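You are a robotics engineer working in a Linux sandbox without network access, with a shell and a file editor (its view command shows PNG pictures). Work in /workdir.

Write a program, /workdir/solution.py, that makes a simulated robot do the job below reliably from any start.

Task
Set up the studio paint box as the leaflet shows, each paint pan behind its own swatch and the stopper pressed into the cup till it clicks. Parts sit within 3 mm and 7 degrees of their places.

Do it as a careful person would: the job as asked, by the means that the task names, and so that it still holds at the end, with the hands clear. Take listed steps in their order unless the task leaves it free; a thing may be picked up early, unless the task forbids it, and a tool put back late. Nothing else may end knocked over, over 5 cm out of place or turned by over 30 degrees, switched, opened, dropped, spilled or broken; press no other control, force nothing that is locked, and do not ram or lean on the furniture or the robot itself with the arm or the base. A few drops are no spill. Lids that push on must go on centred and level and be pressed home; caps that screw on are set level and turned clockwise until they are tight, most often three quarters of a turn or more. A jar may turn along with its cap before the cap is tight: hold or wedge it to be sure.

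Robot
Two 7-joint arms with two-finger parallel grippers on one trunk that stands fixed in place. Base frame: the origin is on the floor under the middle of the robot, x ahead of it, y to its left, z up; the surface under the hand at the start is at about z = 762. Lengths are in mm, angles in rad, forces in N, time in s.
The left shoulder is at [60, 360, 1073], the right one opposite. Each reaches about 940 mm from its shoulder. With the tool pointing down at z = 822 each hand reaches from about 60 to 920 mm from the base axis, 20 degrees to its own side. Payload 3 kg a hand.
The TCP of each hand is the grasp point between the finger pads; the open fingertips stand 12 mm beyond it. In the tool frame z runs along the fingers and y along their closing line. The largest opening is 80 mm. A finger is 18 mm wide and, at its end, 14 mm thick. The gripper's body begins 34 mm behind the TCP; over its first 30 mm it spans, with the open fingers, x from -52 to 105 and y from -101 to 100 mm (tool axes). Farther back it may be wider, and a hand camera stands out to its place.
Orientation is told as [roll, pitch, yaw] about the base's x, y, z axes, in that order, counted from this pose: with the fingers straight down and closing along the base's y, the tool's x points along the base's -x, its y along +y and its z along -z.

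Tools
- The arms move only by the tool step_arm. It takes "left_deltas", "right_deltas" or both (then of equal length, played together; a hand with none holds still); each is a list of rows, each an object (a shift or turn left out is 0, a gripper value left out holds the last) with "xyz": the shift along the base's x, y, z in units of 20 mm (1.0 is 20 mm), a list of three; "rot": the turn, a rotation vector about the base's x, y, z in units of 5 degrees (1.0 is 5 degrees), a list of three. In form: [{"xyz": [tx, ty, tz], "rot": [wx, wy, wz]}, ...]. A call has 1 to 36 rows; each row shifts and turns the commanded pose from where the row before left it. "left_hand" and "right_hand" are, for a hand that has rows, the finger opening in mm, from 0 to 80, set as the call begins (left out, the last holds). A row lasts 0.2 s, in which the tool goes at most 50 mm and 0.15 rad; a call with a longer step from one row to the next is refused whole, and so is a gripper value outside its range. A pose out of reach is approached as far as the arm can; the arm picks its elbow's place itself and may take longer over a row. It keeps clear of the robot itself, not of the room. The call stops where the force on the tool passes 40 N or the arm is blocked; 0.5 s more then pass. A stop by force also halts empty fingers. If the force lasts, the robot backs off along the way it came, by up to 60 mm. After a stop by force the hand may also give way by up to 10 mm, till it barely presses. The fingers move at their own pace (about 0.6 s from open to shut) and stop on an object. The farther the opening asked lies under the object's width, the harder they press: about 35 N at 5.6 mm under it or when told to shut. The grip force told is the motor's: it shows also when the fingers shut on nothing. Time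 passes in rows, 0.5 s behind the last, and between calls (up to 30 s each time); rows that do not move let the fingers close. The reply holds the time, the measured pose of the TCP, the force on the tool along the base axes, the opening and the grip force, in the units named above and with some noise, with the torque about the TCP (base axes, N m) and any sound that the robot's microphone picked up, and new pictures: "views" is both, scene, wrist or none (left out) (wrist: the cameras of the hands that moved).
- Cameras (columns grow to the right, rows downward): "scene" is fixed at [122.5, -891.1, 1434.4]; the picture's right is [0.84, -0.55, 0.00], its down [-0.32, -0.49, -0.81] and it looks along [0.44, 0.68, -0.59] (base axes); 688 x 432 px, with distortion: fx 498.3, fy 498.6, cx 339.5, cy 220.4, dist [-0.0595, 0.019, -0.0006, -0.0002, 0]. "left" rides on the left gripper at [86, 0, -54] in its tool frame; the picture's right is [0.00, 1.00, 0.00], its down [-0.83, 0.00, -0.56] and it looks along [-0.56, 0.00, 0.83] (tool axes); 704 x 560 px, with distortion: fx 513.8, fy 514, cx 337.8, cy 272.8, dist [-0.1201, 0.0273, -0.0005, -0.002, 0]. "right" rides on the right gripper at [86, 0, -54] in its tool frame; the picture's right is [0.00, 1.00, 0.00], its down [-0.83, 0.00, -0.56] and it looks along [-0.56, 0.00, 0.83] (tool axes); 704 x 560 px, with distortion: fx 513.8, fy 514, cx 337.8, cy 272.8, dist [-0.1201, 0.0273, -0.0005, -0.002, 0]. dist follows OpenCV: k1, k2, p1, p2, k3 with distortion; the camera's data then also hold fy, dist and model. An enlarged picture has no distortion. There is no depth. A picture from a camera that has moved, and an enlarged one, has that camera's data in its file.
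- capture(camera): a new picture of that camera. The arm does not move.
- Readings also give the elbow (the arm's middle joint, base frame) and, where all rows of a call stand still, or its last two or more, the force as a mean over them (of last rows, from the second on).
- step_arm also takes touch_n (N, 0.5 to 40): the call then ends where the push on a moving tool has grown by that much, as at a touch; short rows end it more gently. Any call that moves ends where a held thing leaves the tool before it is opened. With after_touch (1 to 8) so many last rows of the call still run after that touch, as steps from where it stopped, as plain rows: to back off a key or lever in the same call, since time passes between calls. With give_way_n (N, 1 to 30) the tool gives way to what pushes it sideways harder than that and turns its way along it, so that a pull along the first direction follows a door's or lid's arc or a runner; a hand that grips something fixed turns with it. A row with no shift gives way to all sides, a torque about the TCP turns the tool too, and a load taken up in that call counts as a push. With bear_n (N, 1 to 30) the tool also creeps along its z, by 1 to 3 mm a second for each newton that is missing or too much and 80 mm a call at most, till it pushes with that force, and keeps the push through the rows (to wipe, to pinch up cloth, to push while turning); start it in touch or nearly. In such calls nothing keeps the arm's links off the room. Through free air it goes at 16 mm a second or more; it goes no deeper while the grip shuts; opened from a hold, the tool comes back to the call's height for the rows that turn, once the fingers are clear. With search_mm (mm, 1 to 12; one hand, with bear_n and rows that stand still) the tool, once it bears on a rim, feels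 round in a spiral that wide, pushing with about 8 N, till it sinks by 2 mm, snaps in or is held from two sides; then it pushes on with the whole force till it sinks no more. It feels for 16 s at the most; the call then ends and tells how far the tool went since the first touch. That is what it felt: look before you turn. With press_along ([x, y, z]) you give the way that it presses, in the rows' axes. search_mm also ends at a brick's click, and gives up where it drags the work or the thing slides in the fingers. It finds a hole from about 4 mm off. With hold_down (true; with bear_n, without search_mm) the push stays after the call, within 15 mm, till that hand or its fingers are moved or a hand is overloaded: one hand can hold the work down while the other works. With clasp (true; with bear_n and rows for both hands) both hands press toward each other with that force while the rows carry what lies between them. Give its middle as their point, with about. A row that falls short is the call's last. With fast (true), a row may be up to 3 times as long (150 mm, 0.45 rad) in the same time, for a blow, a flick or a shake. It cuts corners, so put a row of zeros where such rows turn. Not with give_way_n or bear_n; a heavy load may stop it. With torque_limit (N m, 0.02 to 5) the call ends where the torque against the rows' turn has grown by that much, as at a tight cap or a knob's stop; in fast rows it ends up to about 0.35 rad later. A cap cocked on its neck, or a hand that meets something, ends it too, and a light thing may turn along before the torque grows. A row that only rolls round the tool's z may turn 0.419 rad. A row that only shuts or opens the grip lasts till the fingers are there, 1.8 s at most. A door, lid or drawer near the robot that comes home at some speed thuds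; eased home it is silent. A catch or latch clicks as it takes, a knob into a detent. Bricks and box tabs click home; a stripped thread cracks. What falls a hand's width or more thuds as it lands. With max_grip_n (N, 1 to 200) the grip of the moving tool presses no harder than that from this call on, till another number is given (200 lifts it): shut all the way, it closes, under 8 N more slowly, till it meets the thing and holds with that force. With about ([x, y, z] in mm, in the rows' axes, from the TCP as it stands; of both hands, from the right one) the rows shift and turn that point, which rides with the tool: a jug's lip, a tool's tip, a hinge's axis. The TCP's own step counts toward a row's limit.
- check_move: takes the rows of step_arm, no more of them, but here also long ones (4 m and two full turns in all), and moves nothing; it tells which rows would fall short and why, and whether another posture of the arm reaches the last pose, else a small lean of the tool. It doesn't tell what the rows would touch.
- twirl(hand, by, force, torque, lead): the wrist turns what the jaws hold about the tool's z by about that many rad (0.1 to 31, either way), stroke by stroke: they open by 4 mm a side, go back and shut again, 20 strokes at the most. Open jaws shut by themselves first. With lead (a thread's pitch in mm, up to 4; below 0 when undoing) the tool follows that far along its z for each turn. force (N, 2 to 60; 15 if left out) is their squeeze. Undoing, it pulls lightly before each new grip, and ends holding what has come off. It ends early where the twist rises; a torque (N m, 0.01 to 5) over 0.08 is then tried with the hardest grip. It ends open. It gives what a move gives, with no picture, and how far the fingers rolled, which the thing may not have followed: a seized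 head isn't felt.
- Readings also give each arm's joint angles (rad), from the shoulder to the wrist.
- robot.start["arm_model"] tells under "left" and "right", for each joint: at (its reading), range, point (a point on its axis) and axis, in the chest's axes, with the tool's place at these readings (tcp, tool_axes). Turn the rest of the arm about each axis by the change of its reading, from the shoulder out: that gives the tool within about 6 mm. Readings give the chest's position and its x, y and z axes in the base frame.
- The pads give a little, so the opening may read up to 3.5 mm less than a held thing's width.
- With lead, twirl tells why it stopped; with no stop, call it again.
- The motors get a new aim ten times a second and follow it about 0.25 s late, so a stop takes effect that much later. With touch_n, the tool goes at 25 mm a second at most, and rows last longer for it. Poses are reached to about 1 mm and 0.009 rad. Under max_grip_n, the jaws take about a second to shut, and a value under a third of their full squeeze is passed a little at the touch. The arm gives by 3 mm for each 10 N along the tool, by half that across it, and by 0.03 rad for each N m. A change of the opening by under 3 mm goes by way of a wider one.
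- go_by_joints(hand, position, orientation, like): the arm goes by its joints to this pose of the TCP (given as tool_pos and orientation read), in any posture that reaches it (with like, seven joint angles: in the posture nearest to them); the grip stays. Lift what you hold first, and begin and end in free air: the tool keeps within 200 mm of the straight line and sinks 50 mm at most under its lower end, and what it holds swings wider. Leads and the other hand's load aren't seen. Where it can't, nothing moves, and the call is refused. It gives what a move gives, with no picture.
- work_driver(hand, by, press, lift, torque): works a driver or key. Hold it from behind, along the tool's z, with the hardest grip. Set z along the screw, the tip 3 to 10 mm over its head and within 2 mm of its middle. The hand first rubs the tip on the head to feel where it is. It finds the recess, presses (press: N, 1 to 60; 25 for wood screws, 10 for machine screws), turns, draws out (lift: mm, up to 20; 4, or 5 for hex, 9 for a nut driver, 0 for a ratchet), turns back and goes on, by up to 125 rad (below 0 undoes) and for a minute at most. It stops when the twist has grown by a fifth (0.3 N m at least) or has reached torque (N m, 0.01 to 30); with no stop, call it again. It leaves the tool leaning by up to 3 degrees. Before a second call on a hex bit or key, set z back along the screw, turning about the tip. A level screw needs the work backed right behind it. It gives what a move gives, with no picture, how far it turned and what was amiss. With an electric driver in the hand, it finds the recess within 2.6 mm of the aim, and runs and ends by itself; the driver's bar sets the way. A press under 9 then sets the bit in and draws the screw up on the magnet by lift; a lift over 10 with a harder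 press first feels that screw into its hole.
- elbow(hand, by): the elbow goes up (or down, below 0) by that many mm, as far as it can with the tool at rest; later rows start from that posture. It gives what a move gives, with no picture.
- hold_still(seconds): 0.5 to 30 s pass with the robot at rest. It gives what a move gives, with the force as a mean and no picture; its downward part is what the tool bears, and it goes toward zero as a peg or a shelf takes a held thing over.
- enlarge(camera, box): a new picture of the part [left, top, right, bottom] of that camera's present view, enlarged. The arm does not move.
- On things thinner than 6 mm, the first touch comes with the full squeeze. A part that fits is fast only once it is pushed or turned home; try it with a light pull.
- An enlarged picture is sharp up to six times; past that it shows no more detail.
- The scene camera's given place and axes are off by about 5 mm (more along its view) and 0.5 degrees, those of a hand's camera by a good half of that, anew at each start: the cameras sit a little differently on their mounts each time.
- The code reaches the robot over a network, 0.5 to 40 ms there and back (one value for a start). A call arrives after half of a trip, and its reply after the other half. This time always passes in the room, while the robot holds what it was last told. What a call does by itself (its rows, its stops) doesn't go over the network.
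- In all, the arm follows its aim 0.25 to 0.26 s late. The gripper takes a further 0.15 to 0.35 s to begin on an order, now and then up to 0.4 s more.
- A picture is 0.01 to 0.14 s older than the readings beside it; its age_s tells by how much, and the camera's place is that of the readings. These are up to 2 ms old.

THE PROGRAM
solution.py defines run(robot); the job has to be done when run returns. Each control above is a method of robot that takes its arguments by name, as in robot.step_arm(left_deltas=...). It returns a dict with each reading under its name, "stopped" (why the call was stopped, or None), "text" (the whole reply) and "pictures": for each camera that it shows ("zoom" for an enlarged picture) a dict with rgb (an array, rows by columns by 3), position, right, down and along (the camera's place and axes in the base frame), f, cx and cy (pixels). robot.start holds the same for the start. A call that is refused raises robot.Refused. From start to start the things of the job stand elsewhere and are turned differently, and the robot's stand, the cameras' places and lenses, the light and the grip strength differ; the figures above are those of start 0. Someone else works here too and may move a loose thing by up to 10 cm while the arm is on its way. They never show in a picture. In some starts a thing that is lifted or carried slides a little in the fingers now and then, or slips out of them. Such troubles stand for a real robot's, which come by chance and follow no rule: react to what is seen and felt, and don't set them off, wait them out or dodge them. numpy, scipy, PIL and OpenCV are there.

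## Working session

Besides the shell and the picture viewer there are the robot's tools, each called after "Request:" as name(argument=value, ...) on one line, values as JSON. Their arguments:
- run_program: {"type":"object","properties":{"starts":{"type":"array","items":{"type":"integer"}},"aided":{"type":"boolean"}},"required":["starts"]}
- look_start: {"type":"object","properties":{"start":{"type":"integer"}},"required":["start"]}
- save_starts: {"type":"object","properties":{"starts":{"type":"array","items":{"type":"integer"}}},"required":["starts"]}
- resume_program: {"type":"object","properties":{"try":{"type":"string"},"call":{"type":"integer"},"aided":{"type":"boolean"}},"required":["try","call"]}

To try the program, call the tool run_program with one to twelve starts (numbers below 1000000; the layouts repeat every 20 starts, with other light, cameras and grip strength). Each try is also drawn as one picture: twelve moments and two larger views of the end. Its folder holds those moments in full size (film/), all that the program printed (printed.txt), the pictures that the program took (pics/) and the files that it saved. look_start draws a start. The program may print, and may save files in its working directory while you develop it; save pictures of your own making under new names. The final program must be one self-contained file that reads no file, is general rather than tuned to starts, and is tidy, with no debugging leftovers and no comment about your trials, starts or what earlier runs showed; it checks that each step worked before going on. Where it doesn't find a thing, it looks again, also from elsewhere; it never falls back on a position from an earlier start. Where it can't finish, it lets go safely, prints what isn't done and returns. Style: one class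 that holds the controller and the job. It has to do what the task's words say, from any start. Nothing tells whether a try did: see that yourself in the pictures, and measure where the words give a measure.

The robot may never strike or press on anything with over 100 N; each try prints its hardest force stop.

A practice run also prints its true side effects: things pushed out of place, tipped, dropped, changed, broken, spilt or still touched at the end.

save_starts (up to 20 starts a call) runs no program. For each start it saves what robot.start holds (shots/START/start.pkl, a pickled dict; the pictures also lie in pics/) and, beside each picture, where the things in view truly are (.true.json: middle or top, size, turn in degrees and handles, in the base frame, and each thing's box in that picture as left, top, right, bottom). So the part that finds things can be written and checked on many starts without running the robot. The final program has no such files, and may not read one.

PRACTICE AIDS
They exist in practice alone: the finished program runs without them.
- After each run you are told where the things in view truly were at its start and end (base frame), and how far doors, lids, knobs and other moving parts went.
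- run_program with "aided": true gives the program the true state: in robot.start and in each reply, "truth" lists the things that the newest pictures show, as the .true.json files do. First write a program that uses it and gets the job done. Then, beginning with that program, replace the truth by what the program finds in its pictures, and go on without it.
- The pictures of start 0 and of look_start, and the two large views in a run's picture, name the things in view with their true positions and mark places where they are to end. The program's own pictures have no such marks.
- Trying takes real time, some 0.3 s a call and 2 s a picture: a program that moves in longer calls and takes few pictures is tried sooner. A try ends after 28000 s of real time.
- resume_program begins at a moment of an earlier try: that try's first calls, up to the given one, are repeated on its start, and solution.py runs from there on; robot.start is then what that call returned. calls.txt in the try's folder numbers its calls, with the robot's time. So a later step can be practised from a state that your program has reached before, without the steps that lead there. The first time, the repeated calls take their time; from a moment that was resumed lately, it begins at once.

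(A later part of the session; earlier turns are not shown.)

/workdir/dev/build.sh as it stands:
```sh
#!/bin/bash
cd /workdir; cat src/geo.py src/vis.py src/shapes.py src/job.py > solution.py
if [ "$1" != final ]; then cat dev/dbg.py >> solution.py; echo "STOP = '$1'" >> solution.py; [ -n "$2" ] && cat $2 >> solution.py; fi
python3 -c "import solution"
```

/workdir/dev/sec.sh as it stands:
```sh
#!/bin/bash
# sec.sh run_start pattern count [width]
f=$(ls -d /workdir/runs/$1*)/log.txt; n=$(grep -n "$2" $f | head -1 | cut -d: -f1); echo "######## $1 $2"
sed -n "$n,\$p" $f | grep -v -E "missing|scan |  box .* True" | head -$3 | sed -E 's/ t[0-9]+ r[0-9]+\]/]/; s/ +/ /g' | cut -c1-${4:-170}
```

```bash
cd /workdir; bash dev/build.sh final; cmp solution.py keep/solution_v2.py && echo SAME; wc solution.py; bash dev/sec.sh 022_start6013 "== brush" 40 220
```

```text
SAME
 1468  9116 74824 solution.py
######## 022_start6013 == brush
[361] == brush right [-0.2, 0.5, 0.17, 1.9, -0.16, 0.78, -0.72]
[361] plan brush right w9 open 21/14 cost 5.7 pick (736.2 4.8 783.4 y89.3 t0.0) put (736.3 -235.7 804.4 y90.0 t16.0) 0.2s
[363] see BRUSH brush (734.7 -10.0 781.5 y-90.0 t1.8) s0.82/0.83 v0.85 [-1.3 -0.8 1.1] [(0.12, 'brush')]
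[363] plan brush right w9 open 21/14 cost 5.7 pick (734.7 4.0 784.5 y90.0 t0.0) put (736.3 -235.7 804.4 y90.0 t16.0) 0.3s
[366] shut 7.8 (735.3 3.7 782.8 y89.9 t0.2) 0.0 0.0 right [0.3, 1.12, 0.32, 1.09, -0.35, 0.98, -0.93]
[372] in fingers fit (736.1 -249.0 815.0 y-90.3 t16.1) s0.99 v0.49 n1 moved [-0.9 0.3 3. ] slid [-0.1 0.2 -3. ] [-0.1 0.6 -0.1] w 7.8
[377] settle 5 [-0.3 0.2 0.3] [ 0.1 -0.1 0. ]
[378] lowered brush short 4.9 [ 0.3 -0.3] True [-0.8, 0.1, 0.3]
[384] in fingers fit (737.0 -249.6 812.7 y-90.0 t16.1) s1.00 v0.49 n1 moved [-0.3 0. -0.2] slid [ 0.1 -0. 0.1] [0. 0.2 0. ] w 7.8
[388] lowered brush short 4.4 [0.6 0.1] True [-0.5, -0.3, 0.8]
[394] in fingers fit (737.3 -249.6 812.5 y-90.0 t16.1) s0.99 v0.49 n1 moved [-0. -0.2 0.2] slid [ 0. 0. -0.] [ 0.1 -0. -0. ] w 7.8
[399] settle 5 [-0.2 0.3 0.4] [-0.1 -0.2 0.1]
[400] lowered brush short 4.5 [ 0.5 -0.4] True [0.2, -0.1, 0.6]
Trying again: the brush does not go into its seat
[409] see BRUSH brush (738.0 -249.7 797.1 y-90.0 t0.0) s0.99/0.99 v0.82 [-0.6 0.3 4.5] [(0.13, 'brush')]
[415] plan brush right w9 open 21/21 cost 7.8 pick (736.0 -236.1 806.8 y90.0 t12.0) put (735.1 -236.0 809.6 y90.0 t12.1) 0.3s
[421] shut 7.4 (736.4 -238.5 807.7 y90.1 t11.9) 0.1 -0.1 right [-0.04, 0.73, 0.23, 1.8, -0.4, 0.45, -1.12]
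[427] in fingers fit (737.8 -249.5 812.3 y-90.1 t12.2) s0.92 v0.51 n1 moved [ 0. 0.9 -1.4] slid [-0.4 0.1 1.7] [-0. 1.2 0. ] w 7.4
[431] lowered brush short 0.2 [ 0.7 -0.3] False [-0.5, 1.3, 3.5]
[434] see BRUSH brush (738.3 -248.5 798.8 y-90.1 t12.2) s0.96/0.97 v0.73 [0.1 1.7 0.3] [(0.09, 'brush')]
[434] SEAT brush True [-1.4 0.8 0.5]
[437] see BRUSH brush (738.6 -247.9 798.0 y-90.0 t0.2) s1.00/1.00 v0.84 [ 1.3 1.8 -0.7] [(0.13, 'brush')]
[437] SEAT brush True [-1.8 1.3 -0.7]
[438] see STOPPER stopper (685.7 -387.8 807.8 y-90.1 t0.2) s0.91/0.91 v0.50 [ 0.4 -0.2 -0.7] [(0.06, 'stopper')]
[438] SEAT stopper True [ 0.2 0.4 -0.7]
[439] see DISH dish (617.3 -386.6 778.0 y-90.2 t0.2) s0.96/0.96 v0.91 [ 0.1 0.8 -0.1] [(0.06, 'dish')]
[439] SEAT dish True [-0.8 0.1 -0.1]
[440] see WHITE_PAN white pan (621.7 -327.5 779.9 y-0.1 t0.2) s1.00/1.00 v0.74 [0.4 0.9 1.6] [(0.05, 'white'), (0.43, 'beige')]
[440] SEAT white pan True [-0.9 0.4 1.6]
[441] see PAN black pan (621.9 -296.7 778.3 y-0.2 t0.2) s1.00/1.00 v0.87 [ 0.6 0.8 -0. ] [(0.12, 'black'), (0.77, 'brown')]
[441] SEAT black pan True [-0.8 0.6 -0. ]
[442] see PAN brown pan (621.2 -266.2 778.3 y-0.6 t0.2) s1.00/1.00 v0.72 [-0.1 0.2 -0.1] [(0.08, 'brown'), (0.33, 'beige')]
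[442] SEAT brown pan True [-0.2 -0.1 -0.1]
[443] see PAN beige pan (621.9 -234.9 778.8 y-0.2 t0.2) s1.00/1.00 v0.73 [0.5 0.6 0.3] [(0.02, 'beige'), (0.35, 'yellow')]
[443] SEAT beige pan True [-0.6 0.5 0.3]
[444] see PAN green pan (621.9 -204.6 778.6 y-0.1 t0.2) s1.00/1.00 v0.72 [ 0.5 -0.1 -0. ] [(0.09, 'green'), (0.52, 'beige')]
[444] SEAT green pan True [ 0.1 0.5 -0. ]
[445] see PAN teal pan (621.4 -172.6 778.6 y-0.1 t0.2) s1.00/1.00 v0.72 [ 0. 0.9 -0. ] [(0.09, 'teal'), (0.56, 'green')]
[445] SEAT teal pan True [-0.9 0. -0. ]
[446] see PAN blue pan (685.0 -327.8 778.4 y0.1 t0.2) s1.00/1.00 v0.72 [-0.3 0.7 0.3] [(0.06, 'blue'), (0.44, 'purple')]
```

```bash
cd /workdir; wc src/*.py; sed -n 1,420p src/job.py
```

```text
  173   843  6038 src/geo.py
  889  5322 46277 src/job.py
  173  1379 10625 src/shapes.py
  233  1572 11884 src/vis.py
 1468  9116 74824 total


# ---------------------------------------------------------------- the job

REACH = 706             # longest stretch from shoulder to wrist that is planned with
ELBOW_UP = [-0.4, -0.45, 0, 2.7, 0, 0.9, -0.4]      # joint angles of an arm that stands aside
LOOK_BACK = 50          # how far the hand stands back from a grip to look at the part
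CARRY = 28              # height of a carried part over the box
YIELD = 0.3             # how far the arm gives for each newton
HOVER = 14              # height of a part over its seat while it is measured in the fingers
LOOKOUTS = [(-270, 45), (300, 45), (0, -130), (-260, -120), (290, -120), (-270, 150), (330, 150),
            (0, 40), (-420, 20), (450, 20)]     # places round the box at which parts are looked for
SPOTS = list(product(range(-200, 201, 50), (-140, -190)))       # places in front of the box to set a part down


class Mishap(Exception):
    """A step did not go as planned."""


class PaintBoxJob:
    def __init__(self, robot):
        self.robot = robot
        self.parts = parts_in_order()
        *self.pans, _, self.cup, self.stopper, _ = self.parts
        self.box = self.leaflet = None
        self.table = 762.0
        self.load = None        # the part in the fingers
        self.sounds = ""
        self.reply = robot.start
        self.arms = [self.describe_arm("right", -1), self.describe_arm("left", 1)]

    def run(self):
        try:
            self.get_ready()
            for _ in range(3):
                for part in self.parts:
                    if not part.home:
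                        self.bring_home(part)
                if self.inspect():
                    break
        except (Mishap, self.robot.Refused) as trouble:
            print("Cannot go on:", trouble)
        self.stand_back()
        undone = [part.name for part in self.parts if not part.home]
        print("Not done: " + ", ".join(undone) if undone else "The paint box is set up.")

    # ------------------------------------------------------------ readings and motion

    def describe_arm(self, name, side):
        start = self.robot.start
        shot = start["pictures"][name]
        shoulder = np.add(start["chest position"], start["arm_model"][name]["point"][1])
        return Record(name=name, side=side, shoulder=shoulder, lens=camera_of(shot), parked=False, white=None,
                      seen_from=self.reading(name), tints={part.name: part.tint for part in self.parts},
                      bias=shot["position"] - (self.reading(name) @ MOUNT)[:3, 3], drift=np.zeros(6), fix=pose())

    def reading(self, name):
        roll, pitch, yaw = np.degrees(self.reply[name + "_orientation"])
        return pose(self.reply[name + "_tool_pos"], yaw, pitch, roll) @ DOWN

    @property
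    def tool(self):
        """The working hand's pose, as its camera's place tells it."""
        return advanced(self.reading(self.arm.name), self.arm.drift)

    @property
    def opening(self):
        return self.reply[self.arm.name + "_gripper_width"]

    def step(self, rows, opening=None, **options):
        """Play rows with the working hand and keep track of its load. Tells whether the call was stopped."""
        options[self.arm.name + "_deltas"] = rows
        if opening is not None:
            options[self.arm.name + "_hand"] = float(opening)
        self.reply = self.robot.step_arm(**options)
        self.sounds += self.reply.get("heard") or ""
        part = self.load
        if part:
            before, part.pose = part.pose, self.tool @ part.hold
            if self.opening < part.width - 5:       # a slip is felt late, so the part lies some way back
                back = gap(part.pose, before)[:3]
                self.load, part.pose = None, pose(back * 65 / max(norm(back), 130)) @ part.pose
                self.lose(part, "slipped out of the fingers")
        return self.reply["stopped"] is not None

    def set_fingers(self, opening):
        self.step([{"xyz": [0, 0, 0]}] * 3, opening)

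    def bearing(self, arm, point):
        return np.degrees(np.arctan2(point[1] - arm.shoulder[1], point[0] - arm.shoulder[0]))

    def coordinates(self, arm, tool):
        """A tool pose as place, lean and yaw, and how far that yaw is from the middle of the wrist's range."""
        upright = tool @ DOWN
        lean = np.cross((0, 0, 1), upright[:3, 2])
        lean *= np.radians(angle((0, 0, 1), upright[:3, 2])) / max(norm(lean), 1e-9)
        middle = self.bearing(arm, tool[:3, 3]) - 45 * arm.side
        twist = (heading(nudge(np.r_[0, 0, 0, -lean]) @ upright) - middle + 180) % 360 - 180
        return np.r_[tool[:3, 3], lean, middle + twist], twist

    def strain(self, arm, tool):
        """How awkward a pose is for an arm; infinite where it is out of reach."""
        coordinates, twist = self.coordinates(arm, tool)
        axis = tool[:3, 2]
        flange = tool[:3, 3] - 207 * axis - arm.shoulder
        outward = flange - (flange @ axis) * axis
        stretch = norm(flange - 88 * outward / norm(outward))
        lean = norm(coordinates[3:6])
        if not 280 < stretch < REACH or abs(twist) > min(140, 175 - 110 * lean) or tool[0, 3] < 300:
            return np.inf
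        return 2 * (stretch / REACH) ** 6 + 2 * (twist / 140) ** 2 + 6 * lean

    def path(self, way, stride):
        """Poses from the present one along some waypoints, at most a stride apart."""
        stops = [self.coordinates(self.arm, tool)[0] for tool in [self.tool, *way]]
        poses = []
        for a, b in zip(stops, stops[1:]):
            turn = norm(b[3:6] - a[3:6]) + np.radians(abs(b[6] - a[6]))
            for c in np.linspace(a, b, int(max(norm(b[:3] - a[:3]) / stride, turn / 0.14)) + 2)[1:]:
                poses.append(advanced(pose(c[:3], c[6]) @ DOWN, np.r_[0, 0, 0, c[3:6]]))
        return poses

    def move(self, *way, stride=40, rest=1, opening=None, **options):
        """Go along waypoints. Tells whether something stopped the hand."""
        poses = [self.tool] + self.path(way, stride)
        steps = [gap(a, b) for a, b in zip(poses, poses[1:])] + [np.zeros(6)] * rest
        rows = [{"xyz": (s[:3] / 20).tolist(), "rot": (np.degrees(s[3:]) / 5).tolist()} for s in steps]
        return any(self.step(rows[k:k + 36], opening, **options) for k in range(0, len(rows), 36))

    def feel(self, goal, stride=1.5):
        """Go slowly to a pose, or until something is touched."""
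        return self.move(goal, stride=stride, rest=0, touch_n=7)

    def settle(self, goal, within):
        """Come exactly to a pose nearby."""
        for _ in range(5):
            error = gap(self.tool, goal)
            if norm(error[:2]) < within and abs(error[2]) < 2 * within and norm(error[3:]) < 0.012:
                return
            if self.feel(goal, 5):
                break
        if distance(self.tool, goal) > 3:
            raise Mishap("the hand does not come to its place")

    def hand_solids(self, opening):
        return PALM + fingers(round(opening))

    def known_parts(self, *but):
        """Solids of the parts whose places are known."""
        return [s for part in self.parts if part.pose is not None and all(part is not other for other in but)
                for s in moved(part.shape.solids, part.pose)]

    def surroundings(self, *but):
        return self.known_parts(*but) + ([] if self.box is None else moved(BOX.solids, self.box))

    def obstacles(self, floor, *but):
        """The surroundings, the leaflet with room to spare and all that lies under a floor."""
        solids = self.surroundings(*but) + [block((0, 1300), (-1000, 800), (floor - 100, floor))]
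        if self.leaflet is not None:
            for shift in ((-3, -3, 0), (3, -3, 0)):
                solids += moved(LEAFLET.solids, self.leaflet @ pose(shift))
        return solids

    def travel(self, goal, opening=None):
        """Go to a pose in free air: straight if that is clear, else higher up or nearer the robot."""
        if opening is None and norm(gap(self.tool, goal) / (4, 4, 4, 0.03, 0.03, 0.03)) < 1:
            return
        body = self.hand_solids(max(self.opening, opening or 0))
        if self.load:
            body = body + moved(self.load.shape.solids, self.load.hold)
        around = self.obstacles(self.table + 25, self.load)
        ends = (self.tool, goal)
        top = max(end[2, 3] for end in ends)
        ways = [[goal]]
        for back, rise in sorted(product((0, 40, 80, 140), (0, 15, 40, 80, 140)), key=sum):
            a, b = (raised(end, top + rise - end[2, 3]) for end in ends)
            ways.append([a, *[pose((-back, 0, 0)) @ end for end in (a, b) if back], b, goal])
        for way in ways:
            poses = [tool for tool in self.path(way, 12) if min(distance(tool, end) for end in ends) > 6]
            if all(apart(moved(body, tool), around, 2) for tool in poses):
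                if self.move(*way, stride=30 if self.load else 45, rest=2, opening=opening):
                    raise Mishap("the hand was stopped on its way")
                return
        raise Mishap("there is no clear way")

    def contorted(self):
        """Whether the working arm's elbow has wandered far round, which costs it reach."""
        return abs(self.reply[self.arm.name + "_joint angles"][2]) > 1.0

    def park(self):
        """Stand aside, with the elbow up."""
        name, place = self.arm.name, [400, 500 * self.arm.side, 1000]
        self.travel(pose(place) @ DOWN)
        if self.contorted() and not self.load:
            try:
                self.reply = self.robot.go_by_joints(hand=name, position=place, orientation=[0, 0, 0], like=ELBOW_UP)
            except self.robot.Refused as refusal:
                print("The arm keeps its posture:", refusal)
        self.arm.parked = True

    def use(self, arm):
        """Work with one arm, the other standing aside."""
        for other in self.arms:
            if other is not arm and not other.parked:
                self.arm = other
                self.park()
        self.arm = arm
        if self.contorted() and not self.load:
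            self.park()
        arm.parked = False

    # ------------------------------------------------------------ looking

    def picture(self, of=None):
        """A view from the working hand, enlarged on some points if they are given."""
        arm = self.arm
        if of is None:
            shot = self.robot.capture(camera=arm.name)["pictures"][arm.name]
        else:
            size = np.array(arm.lens.rgb.shape[1::-1])
            uv = project(arm.lens, of, self.tool @ MOUNT @ arm.fix).clip(0, size)
            half = size * np.clip((np.ptp(uv, axis=0) / size).max() * 0.75, 0.1, 0.5)
            middle = ((uv.min(0) + uv.max(0)) / 2).clip(half, size - half)
            window = np.r_[middle - half, middle + half].astype(int).tolist()
            shot = self.robot.enlarge(camera=arm.name, box=window)["pictures"]["zoom"]
        view = camera_of(shot)
        view.mounted = pose(-arm.bias) @ view.eye
        view.eye = view.mounted @ arm.fix
        arm.drift = gap(self.reading(arm.name), view.mounted @ inv(MOUNT))
        arm.seen_from = self.tool
        view.fingers = moved(fingers(round(self.opening)), self.tool)
        return view

    def viewpoint(self, arm, target, depth, turn, lean, roll=0):
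        """The tool pose whose camera faces a target, its line of sight leaning from the vertical."""
        yaw = self.bearing(arm, target) - turn * arm.side
        eye = pose(yaw=yaw, pitch=CAMERA_TILT - lean) @ DOWN @ MOUNT @ pose(yaw=roll)
        eye[:3, 3] = target - depth * eye[:3, 2]
        return eye @ inv(MOUNT)

    def can_stand(self, arm, tool, around):
        return self.strain(arm, tool) < np.inf and apart(moved(self.hand_solids(80), tool), around, 15)

    def nearest_arms(self, target):
        return sorted(self.arms, key=lambda arm: norm(target - arm.shoulder) - 60 * (arm is self.arm))

    def aim(self, target, depth, turn=0, leans=(15, 25, 35, 45), arms=None):
        """Point a camera at a target. Tells whether one can be."""
        around = self.obstacles(self.table + 50)
        for arm, lean in product(arms or self.nearest_arms(target), leans):
            tool = self.viewpoint(arm, target, depth, turn, lean)
            if self.can_stand(arm, tool, around):
                self.use(arm)
                self.travel(tool, None if self.load else 80)
                return True
        return False

    def see_box(self, view):
        """Measure the box by its labels. Tells whether the picture shows it."""
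        others = self.known_parts()
        fits = [] if self.box is None else [refine(BOX, self.box, [view], others)]
        if not fits or fits[0].score < 0.7:
            guesses = sightings(BOX, view, self.table + BOX_HEIGHT, 3)
            fits = [fit for fit in (refine(BOX, guess.pose, [view], others) for guess in guesses) if fit.share > 0.4]
        fit = max(fits, key=lambda fit: fit.score, default=None)
        if fit is None or fit.score < 0.6:
            return False
        self.put_box(fit.pose)
        return True

    def put_box(self, T):
        if self.box is not None:
            for part in self.parts:
                if part.home:
                    part.pose = T @ inv(self.box) @ part.pose
        self.box = T

    def find_box(self, arms=None):
        places = [(x, y, self.table) for y in (-200, 50, -450) for x in (630, 450, 800)]
        for target in places if self.box is None else [self.box[:3, 3], *places]:
            if self.aim(np.array(target), 430, leans=(30, 40), arms=arms) and self.see_box(self.picture()):
                return
        raise Mishap("the box is not to be seen")

    def see_leaflet(self, view, guess):
        """Measure the leaflet, which stands on the table. Tells whether the picture shows it."""
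        standing = pose((*guess[:2, 3], self.table), heading(guess))
        fit = refine(LEAFLET, standing, [view], self.surroundings(), (6, 4, 2, 1.5))
        if fit.score > 0.5:
            self.leaflet = fit.pose
        return fit.score > 0.5

    def find_leaflet(self):
        """Look for the leaflet behind the box. Gives the view that shows it."""
        places = np.array(list(product(range(-200, 201, 5), range(90, 300, 4), [0.0])))
        for u, depth in ((70, 480), (0, 520), (140, 440), (-70, 520)):
            target = apply(self.box, (u, 150, 40))
            turn = self.bearing(self.arm, target) * self.arm.side
            if self.aim(target, depth, turn, (55, 65), [self.arm]):
                view = self.picture()
                ground = apply(pose((*self.box[:2, 3], self.table), -90), places + (u, 0, 0))
                if self.see_leaflet(view, brightest_outline(LEAFLET, view, ground, range(-102, -77, 2))):
                    return view
        raise Mishap("the leaflet is not to be seen")

    def varied_views(self, arm, targets, settings, count):
        """Tool poses that look at some targets from directions that differ as much as an arm allows."""
        around = self.obstacles(self.table + 70)
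        tools = [self.viewpoint(arm, target, *setting) for target, setting in product(targets, settings)]
        tools = [tool for tool in tools if tilt(tool @ DOWN) < 30 and self.can_stand(arm, tool, around)]
        chosen = tools[:1]
        while len(chosen) < min(count, len(tools)):
            chosen.append(max(tools, key=lambda tool: min(
                norm(gap(tool, other) / (350, 350, 350, 1, 1, 1)) for other in chosen)))
        return sorted(chosen, key=lambda tool: -arm.side * self.coordinates(arm, tool)[1])

    def survey(self, target, depth, of=None):
        """Pictures of a target from three sides, enlarged on some points if they are given."""
        settings = list(product([depth], (30, 0, 60, -30, 90, -55, 115), (35, 45, 22)))
        for arm in self.nearest_arms(target):
            tools = self.varied_views(arm, [target], settings, 3)
            if len(tools) == 3:
                self.use(arm)
                views = []
                for tool in tools:
                    self.travel(tool, 80)
                    views.append(self.picture(of))
                return views
        return []

    def calibrate(self):
        """Find how the working hand's camera sits on its mount, and what it takes for white."""
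        settings = list(product((180, 270), (0, -50, 45, 90), (20, 38, 55), (0, -35, 35)))
        for _ in range(3):
            views, edges = [], []
            for tool in self.varied_views(self.arm, apply(self.box, [(-85, -45, 0), (0, -45, 0)]), settings, 7):
                self.travel(tool, 80)
                view = self.picture()
                if self.see_box(view):
                    views.append(view)
                    edges.append(find_edges(BOX, self.box, view, (), 0.7))
            if len(views) >= 4:
                def residual(x):
                    return np.concatenate([misfit(found, self.box @ nudge(x[:6]), found.view.mounted @ nudge(x[6:]))
                                           for found in edges])
                weight, x = np.concatenate([found.weight for found in edges]), np.zeros(12)
                for soft in (3, 1, 0.5):
                    x = solve(residual, weight, (10, 10, 10, 0.1, 0.1, 0.1, 3, 3, 3, 0.006, 0.006, 0.006), soft, x)
                if np.percentile(abs(residual(x))[weight > 0.5], 90) < 0.7:
                    self.arm.fix = nudge(x[6:])
                    self.put_box(self.box @ nudge(x[:6]))
                    if self.read_swatches(views):
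                        return
            self.find_box([self.arm])
        raise Mishap("the camera cannot be calibrated")

    def read_swatches(self, views):
        """Give each pan the tint of its swatch, taken against the paper on both sides. Tells whether all show."""
        whites = []
        for view in views:
            view.eye = view.mounted @ self.arm.fix
        for pan, (u, v) in zip(self.pans, SWATCHES):
            swatch = apply(self.box, circle(3, 0.4, (u, v)))
            paper = apply(self.box, [(u + side, v + along, 0.4) for side in (-14.2, 14.2) for along in (-6, -4, -2)])
            colours = [(colour_at(view, swatch), colour_at(view, paper)) for view in views
                       if visible(view, np.vstack([swatch, paper])).all()]
            if not colours:
                return False
            self.arm.tints[pan.name] = np.median([colour / white for colour, white in colours], 0)
            whites += [white for _, white in colours]
        self.arm.white = np.median(whites, 0)
        return True

    def unlikeness(self, part, colours, brightness=0.3):
        return colour_gap(colours, self.arm.white * self.arm.tints[part.name], brightness)

    def name_by_colour(self, shape, T, view, others):
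        """The part of some shape whose colour shows at a pose, if any. Paint is taken against the pan's white rim."""
        if shape is PAN or shape is WHITE_PAN:
            paint, rim = apply(T, PAN_PAINT), apply(T, PAN_RIM)
            shown = visible(view, paint, others) & visible(view, rim, others)
            colours = self.arm.white * colours_at(view, paint) / np.maximum(colours_at(view, rim), 1)
            gaps = [(self.unlikeness(pan, np.median(colours[shown], 0), 0.6), pan) for pan in self.pans if shown.any()]
        else:
            face = apply(T, shape.face)
            shown = visible(view, face, others)
            gaps = [(self.unlikeness(part, colours_at(view, face))[shown].mean(), part)
                    for part in self.parts if part.shape is shape and shown.any()]
        unlike, part = min(gaps, key=lambda pair: pair[0], default=(np.inf, None))
        return part if unlike < 0.5 and part.shape is shape else None

    def recognise(self, shape, guess, others):
        """Look closely for a shape near a pose. Gives the fit, with the part that is there, if any."""
        view = self.picture(apply(guess, corners(shape.solids)))
        upright = refine(shape, guess, [view], others, freedom=UPRIGHT)
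        free = refine(shape, upright.pose, [view], others)
        fit = free if free.score > upright.score + 0.03 else upright
        fit.part = self.name_by_colour(shape, fit.pose, view, others) if fit.score > 0.6 and fit.share > 0.25 else None
        fit.view = view
        return fit

    def over_box(self, points, margin=0):
        return (abs(apply(inv(self.box), points)[..., :2]) < np.add(BOX_HALF, margin)).all(-1)

    def rests(self, part, T):
        """Whether a pose is at a height at which a part can lie: on the table, a tray, the box or a part in it."""
        middle = apply(T, corners(part.shape.solids)).mean(0)
        least = BOX_HEIGHT - POCKET_DEPTH if self.over_box(middle, -15) else 0
        most = BOX_HEIGHT + (32 if part is self.stopper else 16) if self.over_box(middle, 25) else 30
        return least - 5 < lowest(part.shape.solids, T) - self.table < most

    def off_colour(self, part, T, view, others):
        """How far the colours within a part's outline are from those that it would show at some pose."""
        inner = apply(T, part.shape.tumbled.inner)
        colours = colours_at(view, inner)
        gaps = self.unlikeness(part, colours)
        if part.shape is PAN:
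            painted = hidden(inner, view.eye[:3, 3], moved(PAINT_LAYER, T), 0)
            gaps = np.where(painted, gaps, colour_gap(colours, self.arm.white))
```

```bash
cd /workdir; sed -n 420,1000p src/job.py
```

```text
            gaps = np.where(painted, gaps, colour_gap(colours, self.arm.white))
        elif part.shape is WHITE_PAN and angle(T[:3, 2], view.eye[:3, 3] - T[:3, 3]) < 80:
            gaps += -0.15 if shows_seam(view, T, *PAN_SEAM) else 0.15
        return gaps[visible(view, inner, others)]

    def likelihood(self, part, views, lattice):
        """How well each point of a lattice does for a part's middle, by the room and by the colours there."""
        floor = self.table + 5 + (BOX_HEIGHT - POCKET_DEPTH) * self.over_box(lattice)
        taken = [heights(lattice, s).max(-1) < 2 for s in self.known_parts(part)
                 if norm(s.points.mean(0) - lattice.mean((0, 1, 2))) < 150]
        colours = np.array([colours_at(view, lattice) for view in views])
        unlike = self.unlikeness(part, colours)
        if part.shape is PAN:
            unlike = np.minimum(unlike, colour_gap(colours, self.arm.white))
        return -uniform_filter(unlike.clip(0, 0.6).mean(0), (1, 5, 5)) - np.any([lattice[..., 2] < floor, *taken], 0)

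    def fit_tumbled(self, part, views, centre, span, rise, guesses=()):
        """The best fit, round some point, of a part that may lie any way up; None if there is no good one."""
        shape, others = part.shape.tumbled, self.surroundings(part)
        lattice = np.array([level_grid(centre + (0, 0, z), span, GRAIN) for z in np.arange(-rise, rise + 1, GRAIN)])
        bonus = self.likelihood(part, views, lattice)
        if bonus.max() > -0.3:
            guesses = [*guesses, *tumbled_sightings(shape, views, lattice, bonus, 24)]
        fits = [refine(shape, guess, views, others, (2.5, 1.5, 1, 0.7, 0.6)) for guess in guesses]
        fits = [fit for fit in fits if fit.share > 0.25 and self.rests(part, fit.pose)]
        for fit in fits:
            fit.merit = fit.score - np.concatenate(
                [[0.5], *[self.off_colour(part, fit.pose, view, others) for view in views]]).mean()
        return max((fit for fit in fits if fit.merit > 0.35), key=lambda fit: fit.merit, default=None)

    def measure_tumbled(self, part, guess):
        """Look closely, from three sides, at a part that may lie any way up. Tells whether it is there."""
        middle = apply(guess, part.shape.tumbled.middle)
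        views = self.survey(middle, 220, apply(guess, corners(part.shape.solids)))
        fit = views and self.fit_tumbled(part, views, middle, 8, 8, [guess])
        if fit:
            part.pose = fit.pose
        return bool(fit)

    def measure_strayed(self, part):
        """Look from three sides at a brush that has strayed, for it may lean on something."""
        guesses = look_alikes(part.pose, 176, (self.tool @ MOUNT)[:3, 3], self.table + np.arange(6, 70, 12))
        views, others = self.survey(part.pose[:3, 3], 260), self.surroundings(part)
        fit = max((refine(BRUSH, guess, views, others, (8, 5, 3, 1.5, 1, 0.6)) for guess in guesses),
                  key=lambda fit: fit.score * (fit.share > 0.4))
        if fit.score < 0.6:
            self.lose(part, "is not where it was")
        part.pose = fit.pose

    def measure(self, part, guess):
        """Look closely at where a part should stand. Tells whether it is there."""
        fit = self.recognise(part.shape, guess, self.surroundings(part))
        if fit.part is part:
            part.pose = fit.pose
        return fit.part is part

    def measure_in_fingers(self, part):
        """See how the part sits in the fingers, for it may have slid."""
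        view = self.picture(apply(part.pose, corners(part.shape.solids)))
        if part.shape is WHITE_PAN:     # before the white labels, its edges along the dark pads are needed too
            view.fingers = moved(fingers(round(self.opening) + 3), self.tool)
        others = self.surroundings(part)
        fits = [refine(part.shape, part.pose, [view], others, (1.5, 1, 0.7, 0.6))]
        for x, z, pitch in product((0, -5, 5), (0, 4), (0, -12, 12)):
            if fits[-1].score > 0.9:
                break
            slid = pose((x, 0, 8 + z), pitch=pitch) @ pose((0, 0, -8))
            fits.append(refine(part.shape, self.tool @ slid @ part.hold, [view], others))
        fit = max(fits, key=lambda fit: fit.score)
        if fit.score < 0.45:
            raise Mishap(f"the {part.name} does not sit in the fingers as it should")
        part.hold, part.pose = inv(self.tool) @ fit.pose, fit.pose

    def vacant(self, T):
        return all(part.pose is None or distance(part.pose, T) > 15 for part in self.parts)

    def leads(self, shape, view, on_box):
        """Poses in a wide view at which a loose part of some shape may lie, by its outline and its colour."""
        parts, leads = [part for part in self.parts if part.shape is shape and not part.home], []
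        level = self.table + (BOX_HEIGHT + 3 if on_box else 12) - lowest(shape.solids, pose())
        for guess in sightings(shape, view, level, 24) if parts else []:
            colours = colours_at(view, np.array([apply(guess.pose @ slide, shape.face) for slide in shape.slides]))
            unlike = np.min([self.unlikeness(part, colours).mean(-1) + 0.1 * (part.pose is not None)
                             for part in parts], 0)
            leads.append(Record(shape=shape, pose=guess.pose @ shape.slides[unlike.argmin()],
                                merit=guess.score - unlike.min()))
        return [lead for lead in leads
                if lead.merit > 0.42 and self.over_box(lead.pose[:3, 3], 10 if on_box else -10) == on_box]

    def convinces(self, fit):
        """Whether a fit is good enough to take a part as found."""
        part = fit.part
        if part is None or part.home or has_fallen(part.shape, fit.pose) or not self.rests(part, fit.pose):
            return False
        may_lean = has_strayed(part) and self.over_box(fit.pose[:3, 3], 70)
        if fit.share < 0.45 or fit.score < (0.75 if part.pose is None else 0.85) - 0.1 * may_lean:
            return False
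        if part.shape is WHITE_PAN:     # only the seam round its paint tells it from a pan that lies upside down
            return shows_seam(fit.view, fit.pose, *PAN_SEAM)
        if part.shape is BRUSH:         # the other brushes on the desk have longer handles
            butt = apply(fit.pose, [(-84, 0, 0), (-94, 0, 0)])
            return visible(fit.view, butt).all() and colour_gap(*colours_at(fit.view, butt)) > 0.2
        return True

    def scan(self, view):
        """Find, in a wide view, the upright loose parts that lie where none is known to."""
        lost = [part.shape for part in self.parts if part.pose is None and part.last_seen is not None]
        leads = [lead for shape in SHAPES for lead in self.leads(shape, view, False)]
        leads += [lead for shape in lost for lead in self.leads(shape, view, True)]
        settled, misses = [], 0
        for lead in sorted(leads, key=lambda lead: -lead.merit):
            if misses < 4 and self.vacant(lead.pose) and any(part.pose is None for part in self.parts):
                fit = self.recognise(lead.shape, lead.pose, self.surroundings())
                if self.convinces(fit) and fit.part.name not in settled:
                    fit.part.pose = fit.pose
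                    settled.append(fit.part.name)
                else:
                    misses += 1

    def search(self, parts, targets, turns=(0, 50)):
        """Look at place after place until the given parts are found standing."""
        for turn, target in product(turns, targets):
            if any(part.pose is None for part in parts) and self.aim(target, 330, turn):
                self.scan(self.picture())

    def rummage(self, part, target):
        """Look round a place, square by square, for a part that has fallen over."""
        views, fits = self.survey(target, 280), []
        for shift in product((0, -80, 80), repeat=2) if views else []:
            fits += filter(None, [self.fit_tumbled(part, views, target + (*shift, 0), 42, 28)])
            if fits and fits[-1].merit > 0.7:
                break
        for fit in sorted(fits, key=lambda fit: -fit.merit)[:2]:
            if self.measure_tumbled(part, fit.pose):
                break

    def lookouts(self):
        return apply(self.box, [(u, v, -15) for u, v in LOOKOUTS])

    def find_again(self, part):
        """Look for a missing part round where it was last seen, and then everywhere."""
        for shift in () if part.last_seen is None else ((0, 0), (0, 170), (0, -170), (-150, 0), (150, 0)):
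            target = np.r_[part.last_seen[:2] + shift, self.box[2, 3] + 10]
            self.search([part], [target], (0, 70))
            if part.pose is None and part.shape.tumbled:
                self.rummage(part, target)
        self.search([part], self.lookouts())

    def forget(self, part):
        if part.pose is not None:
            part.last_seen = part.pose[:3, 3]
        part.pose, part.home = None, False

    def lose(self, part, how):
        self.forget(part)
        raise Mishap(f"the {part.name} {how}")

    # ------------------------------------------------------------ planning

    def holds(self, part, T, floor, ways, ignoring=()):
        """For some pairs of arm and grip, the easiest clear way to have the fingers round a part that lies at T."""
        around, found = self.obstacles(floor, part, *ignoring), []
        turns = np.array(part.shape.turns)
        for arm, grip in ways:
            tools = T @ turns @ grip.pose
            above = (tools[:, 2, :3] @ corners(self.hand_solids(grip.width)).T).min(1) + tools[:, 2, 3] > floor
            strains = {k: self.strain(arm, tools[k]) + 3 * sum(alike(tools[k], tool) for tool in part.tried)
                       for k in np.flatnonzero(above & (tools[:, 2, 2] < -0.6))}
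            for cost, k, play in sorted((strain + (6 - play) / 2, k, play)
                                        for k, strain in strains.items() if strain < np.inf for play in (6, 4, 2.5)):
                opening = min(grip.width + 2 * play, 80)
                if all(apart(moved(self.hand_solids(opening), backed(tools[k], by)), around, 0.7)
                       for by in (0, 15, 30, LOOK_BACK)):
                    found.append(Record(arm=arm, grip=grip, turn=turns[k], tool=tools[k], opening=opening,
                                        cost=cost + grip.cost))
                    break
        return sorted(found, key=lambda hold: hold.cost)

    def carry(self, part, holds, T, floor):
        """The easiest way, if any, to have the part at T with the same arm and grip as one of some holds."""
        ends = self.holds(part, T, floor, [(hold.arm, hold.grip) for hold in holds])
        return min((Record(pick=hold, put=end, cost=hold.cost + end.cost, spot=None)
                    for hold in holds for end in ends if end.arm is hold.arm and end.grip is hold.grip),
                   key=lambda carry: carry.cost, default=None)

    def free_spots(self, part, lean):
        """Poses on the table with room round them, the part leaning by some angle; those on its way come first."""
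        around, seat = self.surroundings(part), self.box @ part.seat
        places = sorted((pose(apply(self.box, (u, v, -BOX_HEIGHT))) for u, v in SPOTS),
                        key=lambda place: distance(place, part.pose) + distance(place, seat))
        attitudes = [pose(**{axis: side * lean}) for axis in ("roll", "pitch") for side in (-1, 1)] if lean else STAY
        for place, yaw, attitude in product(places, (0, 60, -60), attitudes):
            spot = place @ pose(yaw=heading(seat) + yaw) @ attitude
            spot = raised(spot, self.table - lowest(part.shape.solids, spot))
            if apart(moved(part.shape.solids, spot), around, 20):
                yield spot

    def relay(self, part, picks, puts=None):
        """How to set a part down on a free spot: upright and in reach of some puts, or else nearer upright."""
        present = 15 * round(tilt(part.pose) / 15) if part.shape.tumbled else 0
        for lean in range(max(present - 90, 0), present + 1, 15):
            plans = []
            for spot in self.free_spots(part, lean):
                plan = self.carry(part, picks, spot, self.table - 1)
                onward = self.carry(part, puts, spot, self.table - 1) if plan and puts and not lean else plan
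                if onward:
                    plan.spot = spot
                    plan.cost += onward.cost + distance(spot, part.pose) / 200
                    plans.append(plan)
                if len(plans) == 10:
                    break
            if plans:
                return min(plans, key=lambda plan: plan.cost)
        return None

    def plan(self, part, aside=False, ignoring=()):
        """How to move a part: to its seat if one grip does it, else to a spot where it is gripped anew."""
        shape, lying = part.shape, part.pose
        if tilt(lying) < 3:
            lying = pose(lying[:3, 3], heading(lying))
        floor = min(lowest(shape.solids, lying), self.table + 10) - 1
        seat = raised(self.box @ part.seat, 3 if shape is BRUSH else 0.5)
        puts = self.holds(part, seat, self.table, product(self.arms, shape.grips))[:4]
        usual = tilt(lying) < 30 and len(part.tried) < 2
        for grips in ([shape.grips] if usual else []) + [shape.grips + shape.spare_grips]:
            picks = self.holds(part, lying, floor, product(self.arms, grips), ignoring)
            plans = [None if aside else self.carry(part, picks, seat, self.table)]
            if picks and puts and (plans[0] is None or plans[0].cost > 12):
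                plans.append(self.relay(part, picks, None if aside else puts))
            if any(plans):
                return min(filter(None, plans), key=lambda plan: plan.cost)
        return None

    def plan_drag(self, part):
        """The arm, its pose on the brush and the stroke that draw the brush lengthwise to where it can be gripped."""
        lying = pose(part.pose[:3, 3], heading(part.pose))
        floor = lowest(BRUSH.solids, lying) - 1
        around = self.obstacles(floor, part)
        for by in (-50, 50, -80, 80, -110, 110):
            way = [lying @ pose((along, 0, 0)) for along in np.linspace(0, by, 7)]
            if not (all(apart(moved(BRUSH.solids, raised(T, 1)), around, -3) for T in way)
                    and self.holds(part, way[-1], floor, product(self.arms, BRUSH.spare_grips))):
                continue
            for touch, arm in product(BRUSH_TOUCHES, self.nearest_arms(lying[:3, 3])):
                tools = [lying @ touch @ pose((0, along, 0)) for along in np.linspace(-40, 40, 7)]
                tools.sort(key=lambda tool: by * tool[:3, 3] @ lying[:3, 0])
                if all(self.strain(arm, tool) < np.inf and apart(moved(self.hand_solids(5), tool), around, 1)
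                       for tool in tools):
                    return Record(arm=arm, tool=tools[0], stroke=pose(gap(tools[0], tools[-1])[:3]))
        return None

    # ------------------------------------------------------------ handling

    def approach(self, pick):
        self.use(pick.arm)
        self.travel(backed(pick.tool, LOOK_BACK), 80 if self.opening < 70 else None)

    def grasp(self, part, aside):
        """Plan a part's move, look at it closely and take it. Gives the plan."""
        strayed = has_strayed(part)
        if strayed:
            self.measure_strayed(part)
        plan = self.plan(part, aside)
        if plan and not (strayed or has_fallen(part.shape, part.pose)):     # those have been seen from three sides
            self.approach(plan.pick)
            if not self.measure(part, part.pose):
                self.lose(part, "is not where it was")
            plan = self.plan(part, aside)
        if plan is None:
            return None
        pick = plan.pick
        part.tried.append(pick.tool)
        self.approach(pick)
        if distance(self.tool, backed(pick.tool, LOOK_BACK)) > 10:
            raise Mishap(f"the arm does not reach the {part.name}")
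        if distance(self.tool, self.arm.seen_from) > 30:
            self.picture()                      # for the hand's exact pose
        top = apply(inv(pick.tool) @ part.pose, corners(part.shape.solids))[:, 2].min()
        over = backed(pick.tool, FINGERTIP - top + 6)
        self.move(backed(pick.tool, LOOK_BACK - 10), over, stride=20, opening=pick.opening)
        self.settle(over, 0.8)
        touched = self.feel(pick.tool, 2)
        if distance(self.tool, pick.tool) > 3.5:
            self.lose(part, "cannot be reached round")
        push = max(self.reply[self.arm.name + "_contact_force"][2], 0)
        if touched or push > 1.5:
            self.move(raised(self.tool, 1 + YIELD * push), rest=0)
        self.set_fingers(0)
        if not -4 < self.opening - pick.grip.width < 2:
            self.set_fingers(pick.opening)
            self.lose(part, "is not between the fingers")
        part.hold, part.width, part.home, self.load = inv(pick.grip.pose), self.opening, False, part
        part.tried.clear()
        part.pose = self.tool @ part.hold
        return plan

    def aloft(self, part, T, least=0):
        """The tool pose that holds the part at carrying height over T."""
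        return raised(T, max(self.box[2, 3] + CARRY - lowest(part.shape.solids, T), least)) @ inv(part.hold)

    def lift(self, part):
        if self.move(raised(self.tool, 10), self.aloft(part, part.pose, 20), stride=10, rest=0):
            raise Mishap(f"the {part.name} does not come up")

    def check_box(self, part, turn):
        """With the part on its way, measure the box from over the labels nearest its seat."""
        tool = self.aloft(part, self.box @ part.seat @ turn, 20)
        u, v, _ = apply(inv(self.box), tool[:3, 3])
        shift = self.box[:3, :3] @ (np.clip(u, -116, 25) - u, np.clip(v, -46, 0) - v, 0)
        self.travel(pose(shift) @ tool)
        if not self.see_box(self.picture()):
            self.find_box([self.arm])

    def lower(self, part, T):
        """Bring the part over T and down by touch. Gives how far over T it has stopped."""
        def tool(height):
            return raised(T @ inv(part.hold), height)

        self.travel(self.aloft(part, T, HOVER + 6))
        self.feel(tool(HOVER), 5)
        self.measure_in_fingers(part)
        self.settle(tool(POCKET_DEPTH + 3), 0.5)
        self.feel(tool(-3))
        return part.pose[2, 3] - T[2, 3]

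    def press(self):
        """Push the stopper home. Tells whether it has clicked."""
        for force in (15, 30):
            self.step([{"xyz": [0, 0, 0]}] * (force // 2), bear_n=force)
            if "snap" in self.sounds or "click" in self.sounds:
                return True
        return False

    def let_go(self, opening):
        self.load = None
        self.set_fingers(opening)
        self.move(backed(self.tool, 20), backed(self.tool, LOOK_BACK), stride=10, rest=2)

    def sits_right(self, part):
        """Whether a part, as last measured, is in its seat."""
        seat = self.box @ part.seat
        askew = min(max(angle((seat @ turn)[:3, k], part.pose[:3, k]) for k in part.shape.axes)
                    for turn in part.shape.turns)
        off = gap(seat, part.pose)
        return norm(off[:2]) < 2.2 and abs(off[2]) < 3 and askew < 5

    def set_down(self, part, plan):
        """Put the part on a spot. One that is let go leaning falls onto its next side and has to be found again."""
        spot = plan.spot @ plan.put.turn
        self.travel(self.aloft(part, spot, 20))
        self.feel(raised(spot @ inv(part.hold), 10), 5)
        self.feel(raised(spot @ inv(part.hold), -6))
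        self.let_go(min(plan.put.opening, part.width + 9))
        if tilt(plan.spot) > 1 or not self.measure(part, part.pose):
            self.forget(part)

    def seat(self, part, plan):
        """Put the part in its seat and see that it sits right."""
        self.sounds = ""
        for _ in range(3):
            self.check_box(part, plan.put.turn)
            if self.lower(part, self.box @ part.seat @ plan.put.turn) < (7 if part.shape is STOPPER else 4):
                break
            self.lift(part)
        else:
            raise Mishap(f"the {part.name} does not go into its seat")
        fast = part.shape is not STOPPER or self.press()
        self.let_go(min(plan.put.opening, part.width + 9))
        if not self.measure(part, part.pose):
            self.lose(part, "is not where it was let go")
        part.home = fast and self.sits_right(part)

    def transfer(self, part, aside=False):
        """Move a part once. Tells whether there was a way to."""
        plan = self.grasp(part, aside)
        if plan:
            self.lift(part)
            (self.seat if plan.spot is None else self.set_down)(part, plan)
        return plan is not None

    def clear_round(self, part):
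        """Move aside a loose neighbour that keeps the hand from a part. Tells whether there was one."""
        loose = [other for other in self.parts if other is not part and other.pose is not None and not other.home]
        loose = sorted(loose, key=lambda other: distance(other.pose, part.pose))[:3]
        return any(self.plan(part, ignoring=group) and any(self.transfer(other, aside=True) for other in group)
                   for group in [[other] for other in loose] + [loose])

    def drag_out(self, part):
        """Draw the brush, under the fingertips, out of a gap too narrow for a grip. Tells whether it can be."""
        plan = self.plan_drag(part) if part.shape is BRUSH else None
        if plan:
            self.use(plan.arm)
            self.travel(backed(plan.tool, LOOK_BACK), 5)
            self.picture()                      # for the hand's exact pose
            self.settle(backed(plan.tool, 10), 0.8)
            if self.feel(backed(plan.tool, -3)):
                self.move(plan.stroke @ self.tool, stride=5, bear_n=5)
            self.move(backed(self.tool, LOOK_BACK), stride=10)
            self.forget(part)
        return plan is not None

    def make_safe(self):
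        """Set down what the hand holds and draw the hand back."""
        part = self.load
        if part:
            self.lift(part)
            held = Record(arm=self.arm, grip=Record(pose=inv(part.hold), width=part.width, cost=0), cost=0)
            plan = self.relay(part, [held])
            if plan:
                self.set_down(part, plan)
            else:
                self.feel(raised(self.tool, self.table - 3 - lowest(part.shape.solids, part.pose)), 2)
                self.let_go(min(part.width + 9, 80))
                self.forget(part)
        room = lowest(self.hand_solids(self.opening), self.tool) - self.table
        if room < 75:
            self.move(raised(self.tool, 75 - room), stride=15)

    def bring_home(self, part):
        for _ in range(12):
            try:
                self.make_safe()
                if part.pose is None:
                    self.find_again(part)
                if part.pose is None:
                    break
                if not (self.transfer(part) or self.clear_round(part) or self.drag_out(part)):
                    self.lose(part, "cannot be gripped where it lies")
            except Mishap as trouble:
                print("Trying again:", trouble)
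            if part.home:
                return
        raise Mishap(f"the {part.name} cannot be put in its place")

    # ------------------------------------------------------------ before and after

    def get_ready(self):
        self.find_box([self.arms[0]])
        self.table = self.box[2, 3] - BOX_HEIGHT
        view = self.find_leaflet()
        for arm in self.arms:
            self.use(arm)
            self.calibrate()
            self.table = self.box[2, 3] - BOX_HEIGHT
        view.eye = view.mounted @ self.arms[0].fix      # with the camera calibrated, that view tells more
        self.see_leaflet(view, self.leaflet)
        self.search(self.parts, self.lookouts())

    def inspect(self):
        """Look at every part once more; the cup is told by the stopper in it. Tells whether all are in their seats."""
        if not (self.aim(apply(self.box, (0, 20, 0)), 320) and self.see_box(self.picture())):
            self.find_box()
        for part in self.parts[::-1]:
            if part is self.cup and self.stopper.home:
                continue
            if not self.measure(part, self.box @ part.seat):
                self.forget(part)
            part.home = part.pose is not None and self.sits_right(part)
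        return all(part.home for part in self.parts)

    def stand_back(self):
        for action in (self.make_safe, self.park):
            try:
                action()
            except (Mishap, self.robot.Refused) as trouble:
                print("While standing back:", trouble)


def run(robot):
    PaintBoxJob(robot).run()
```

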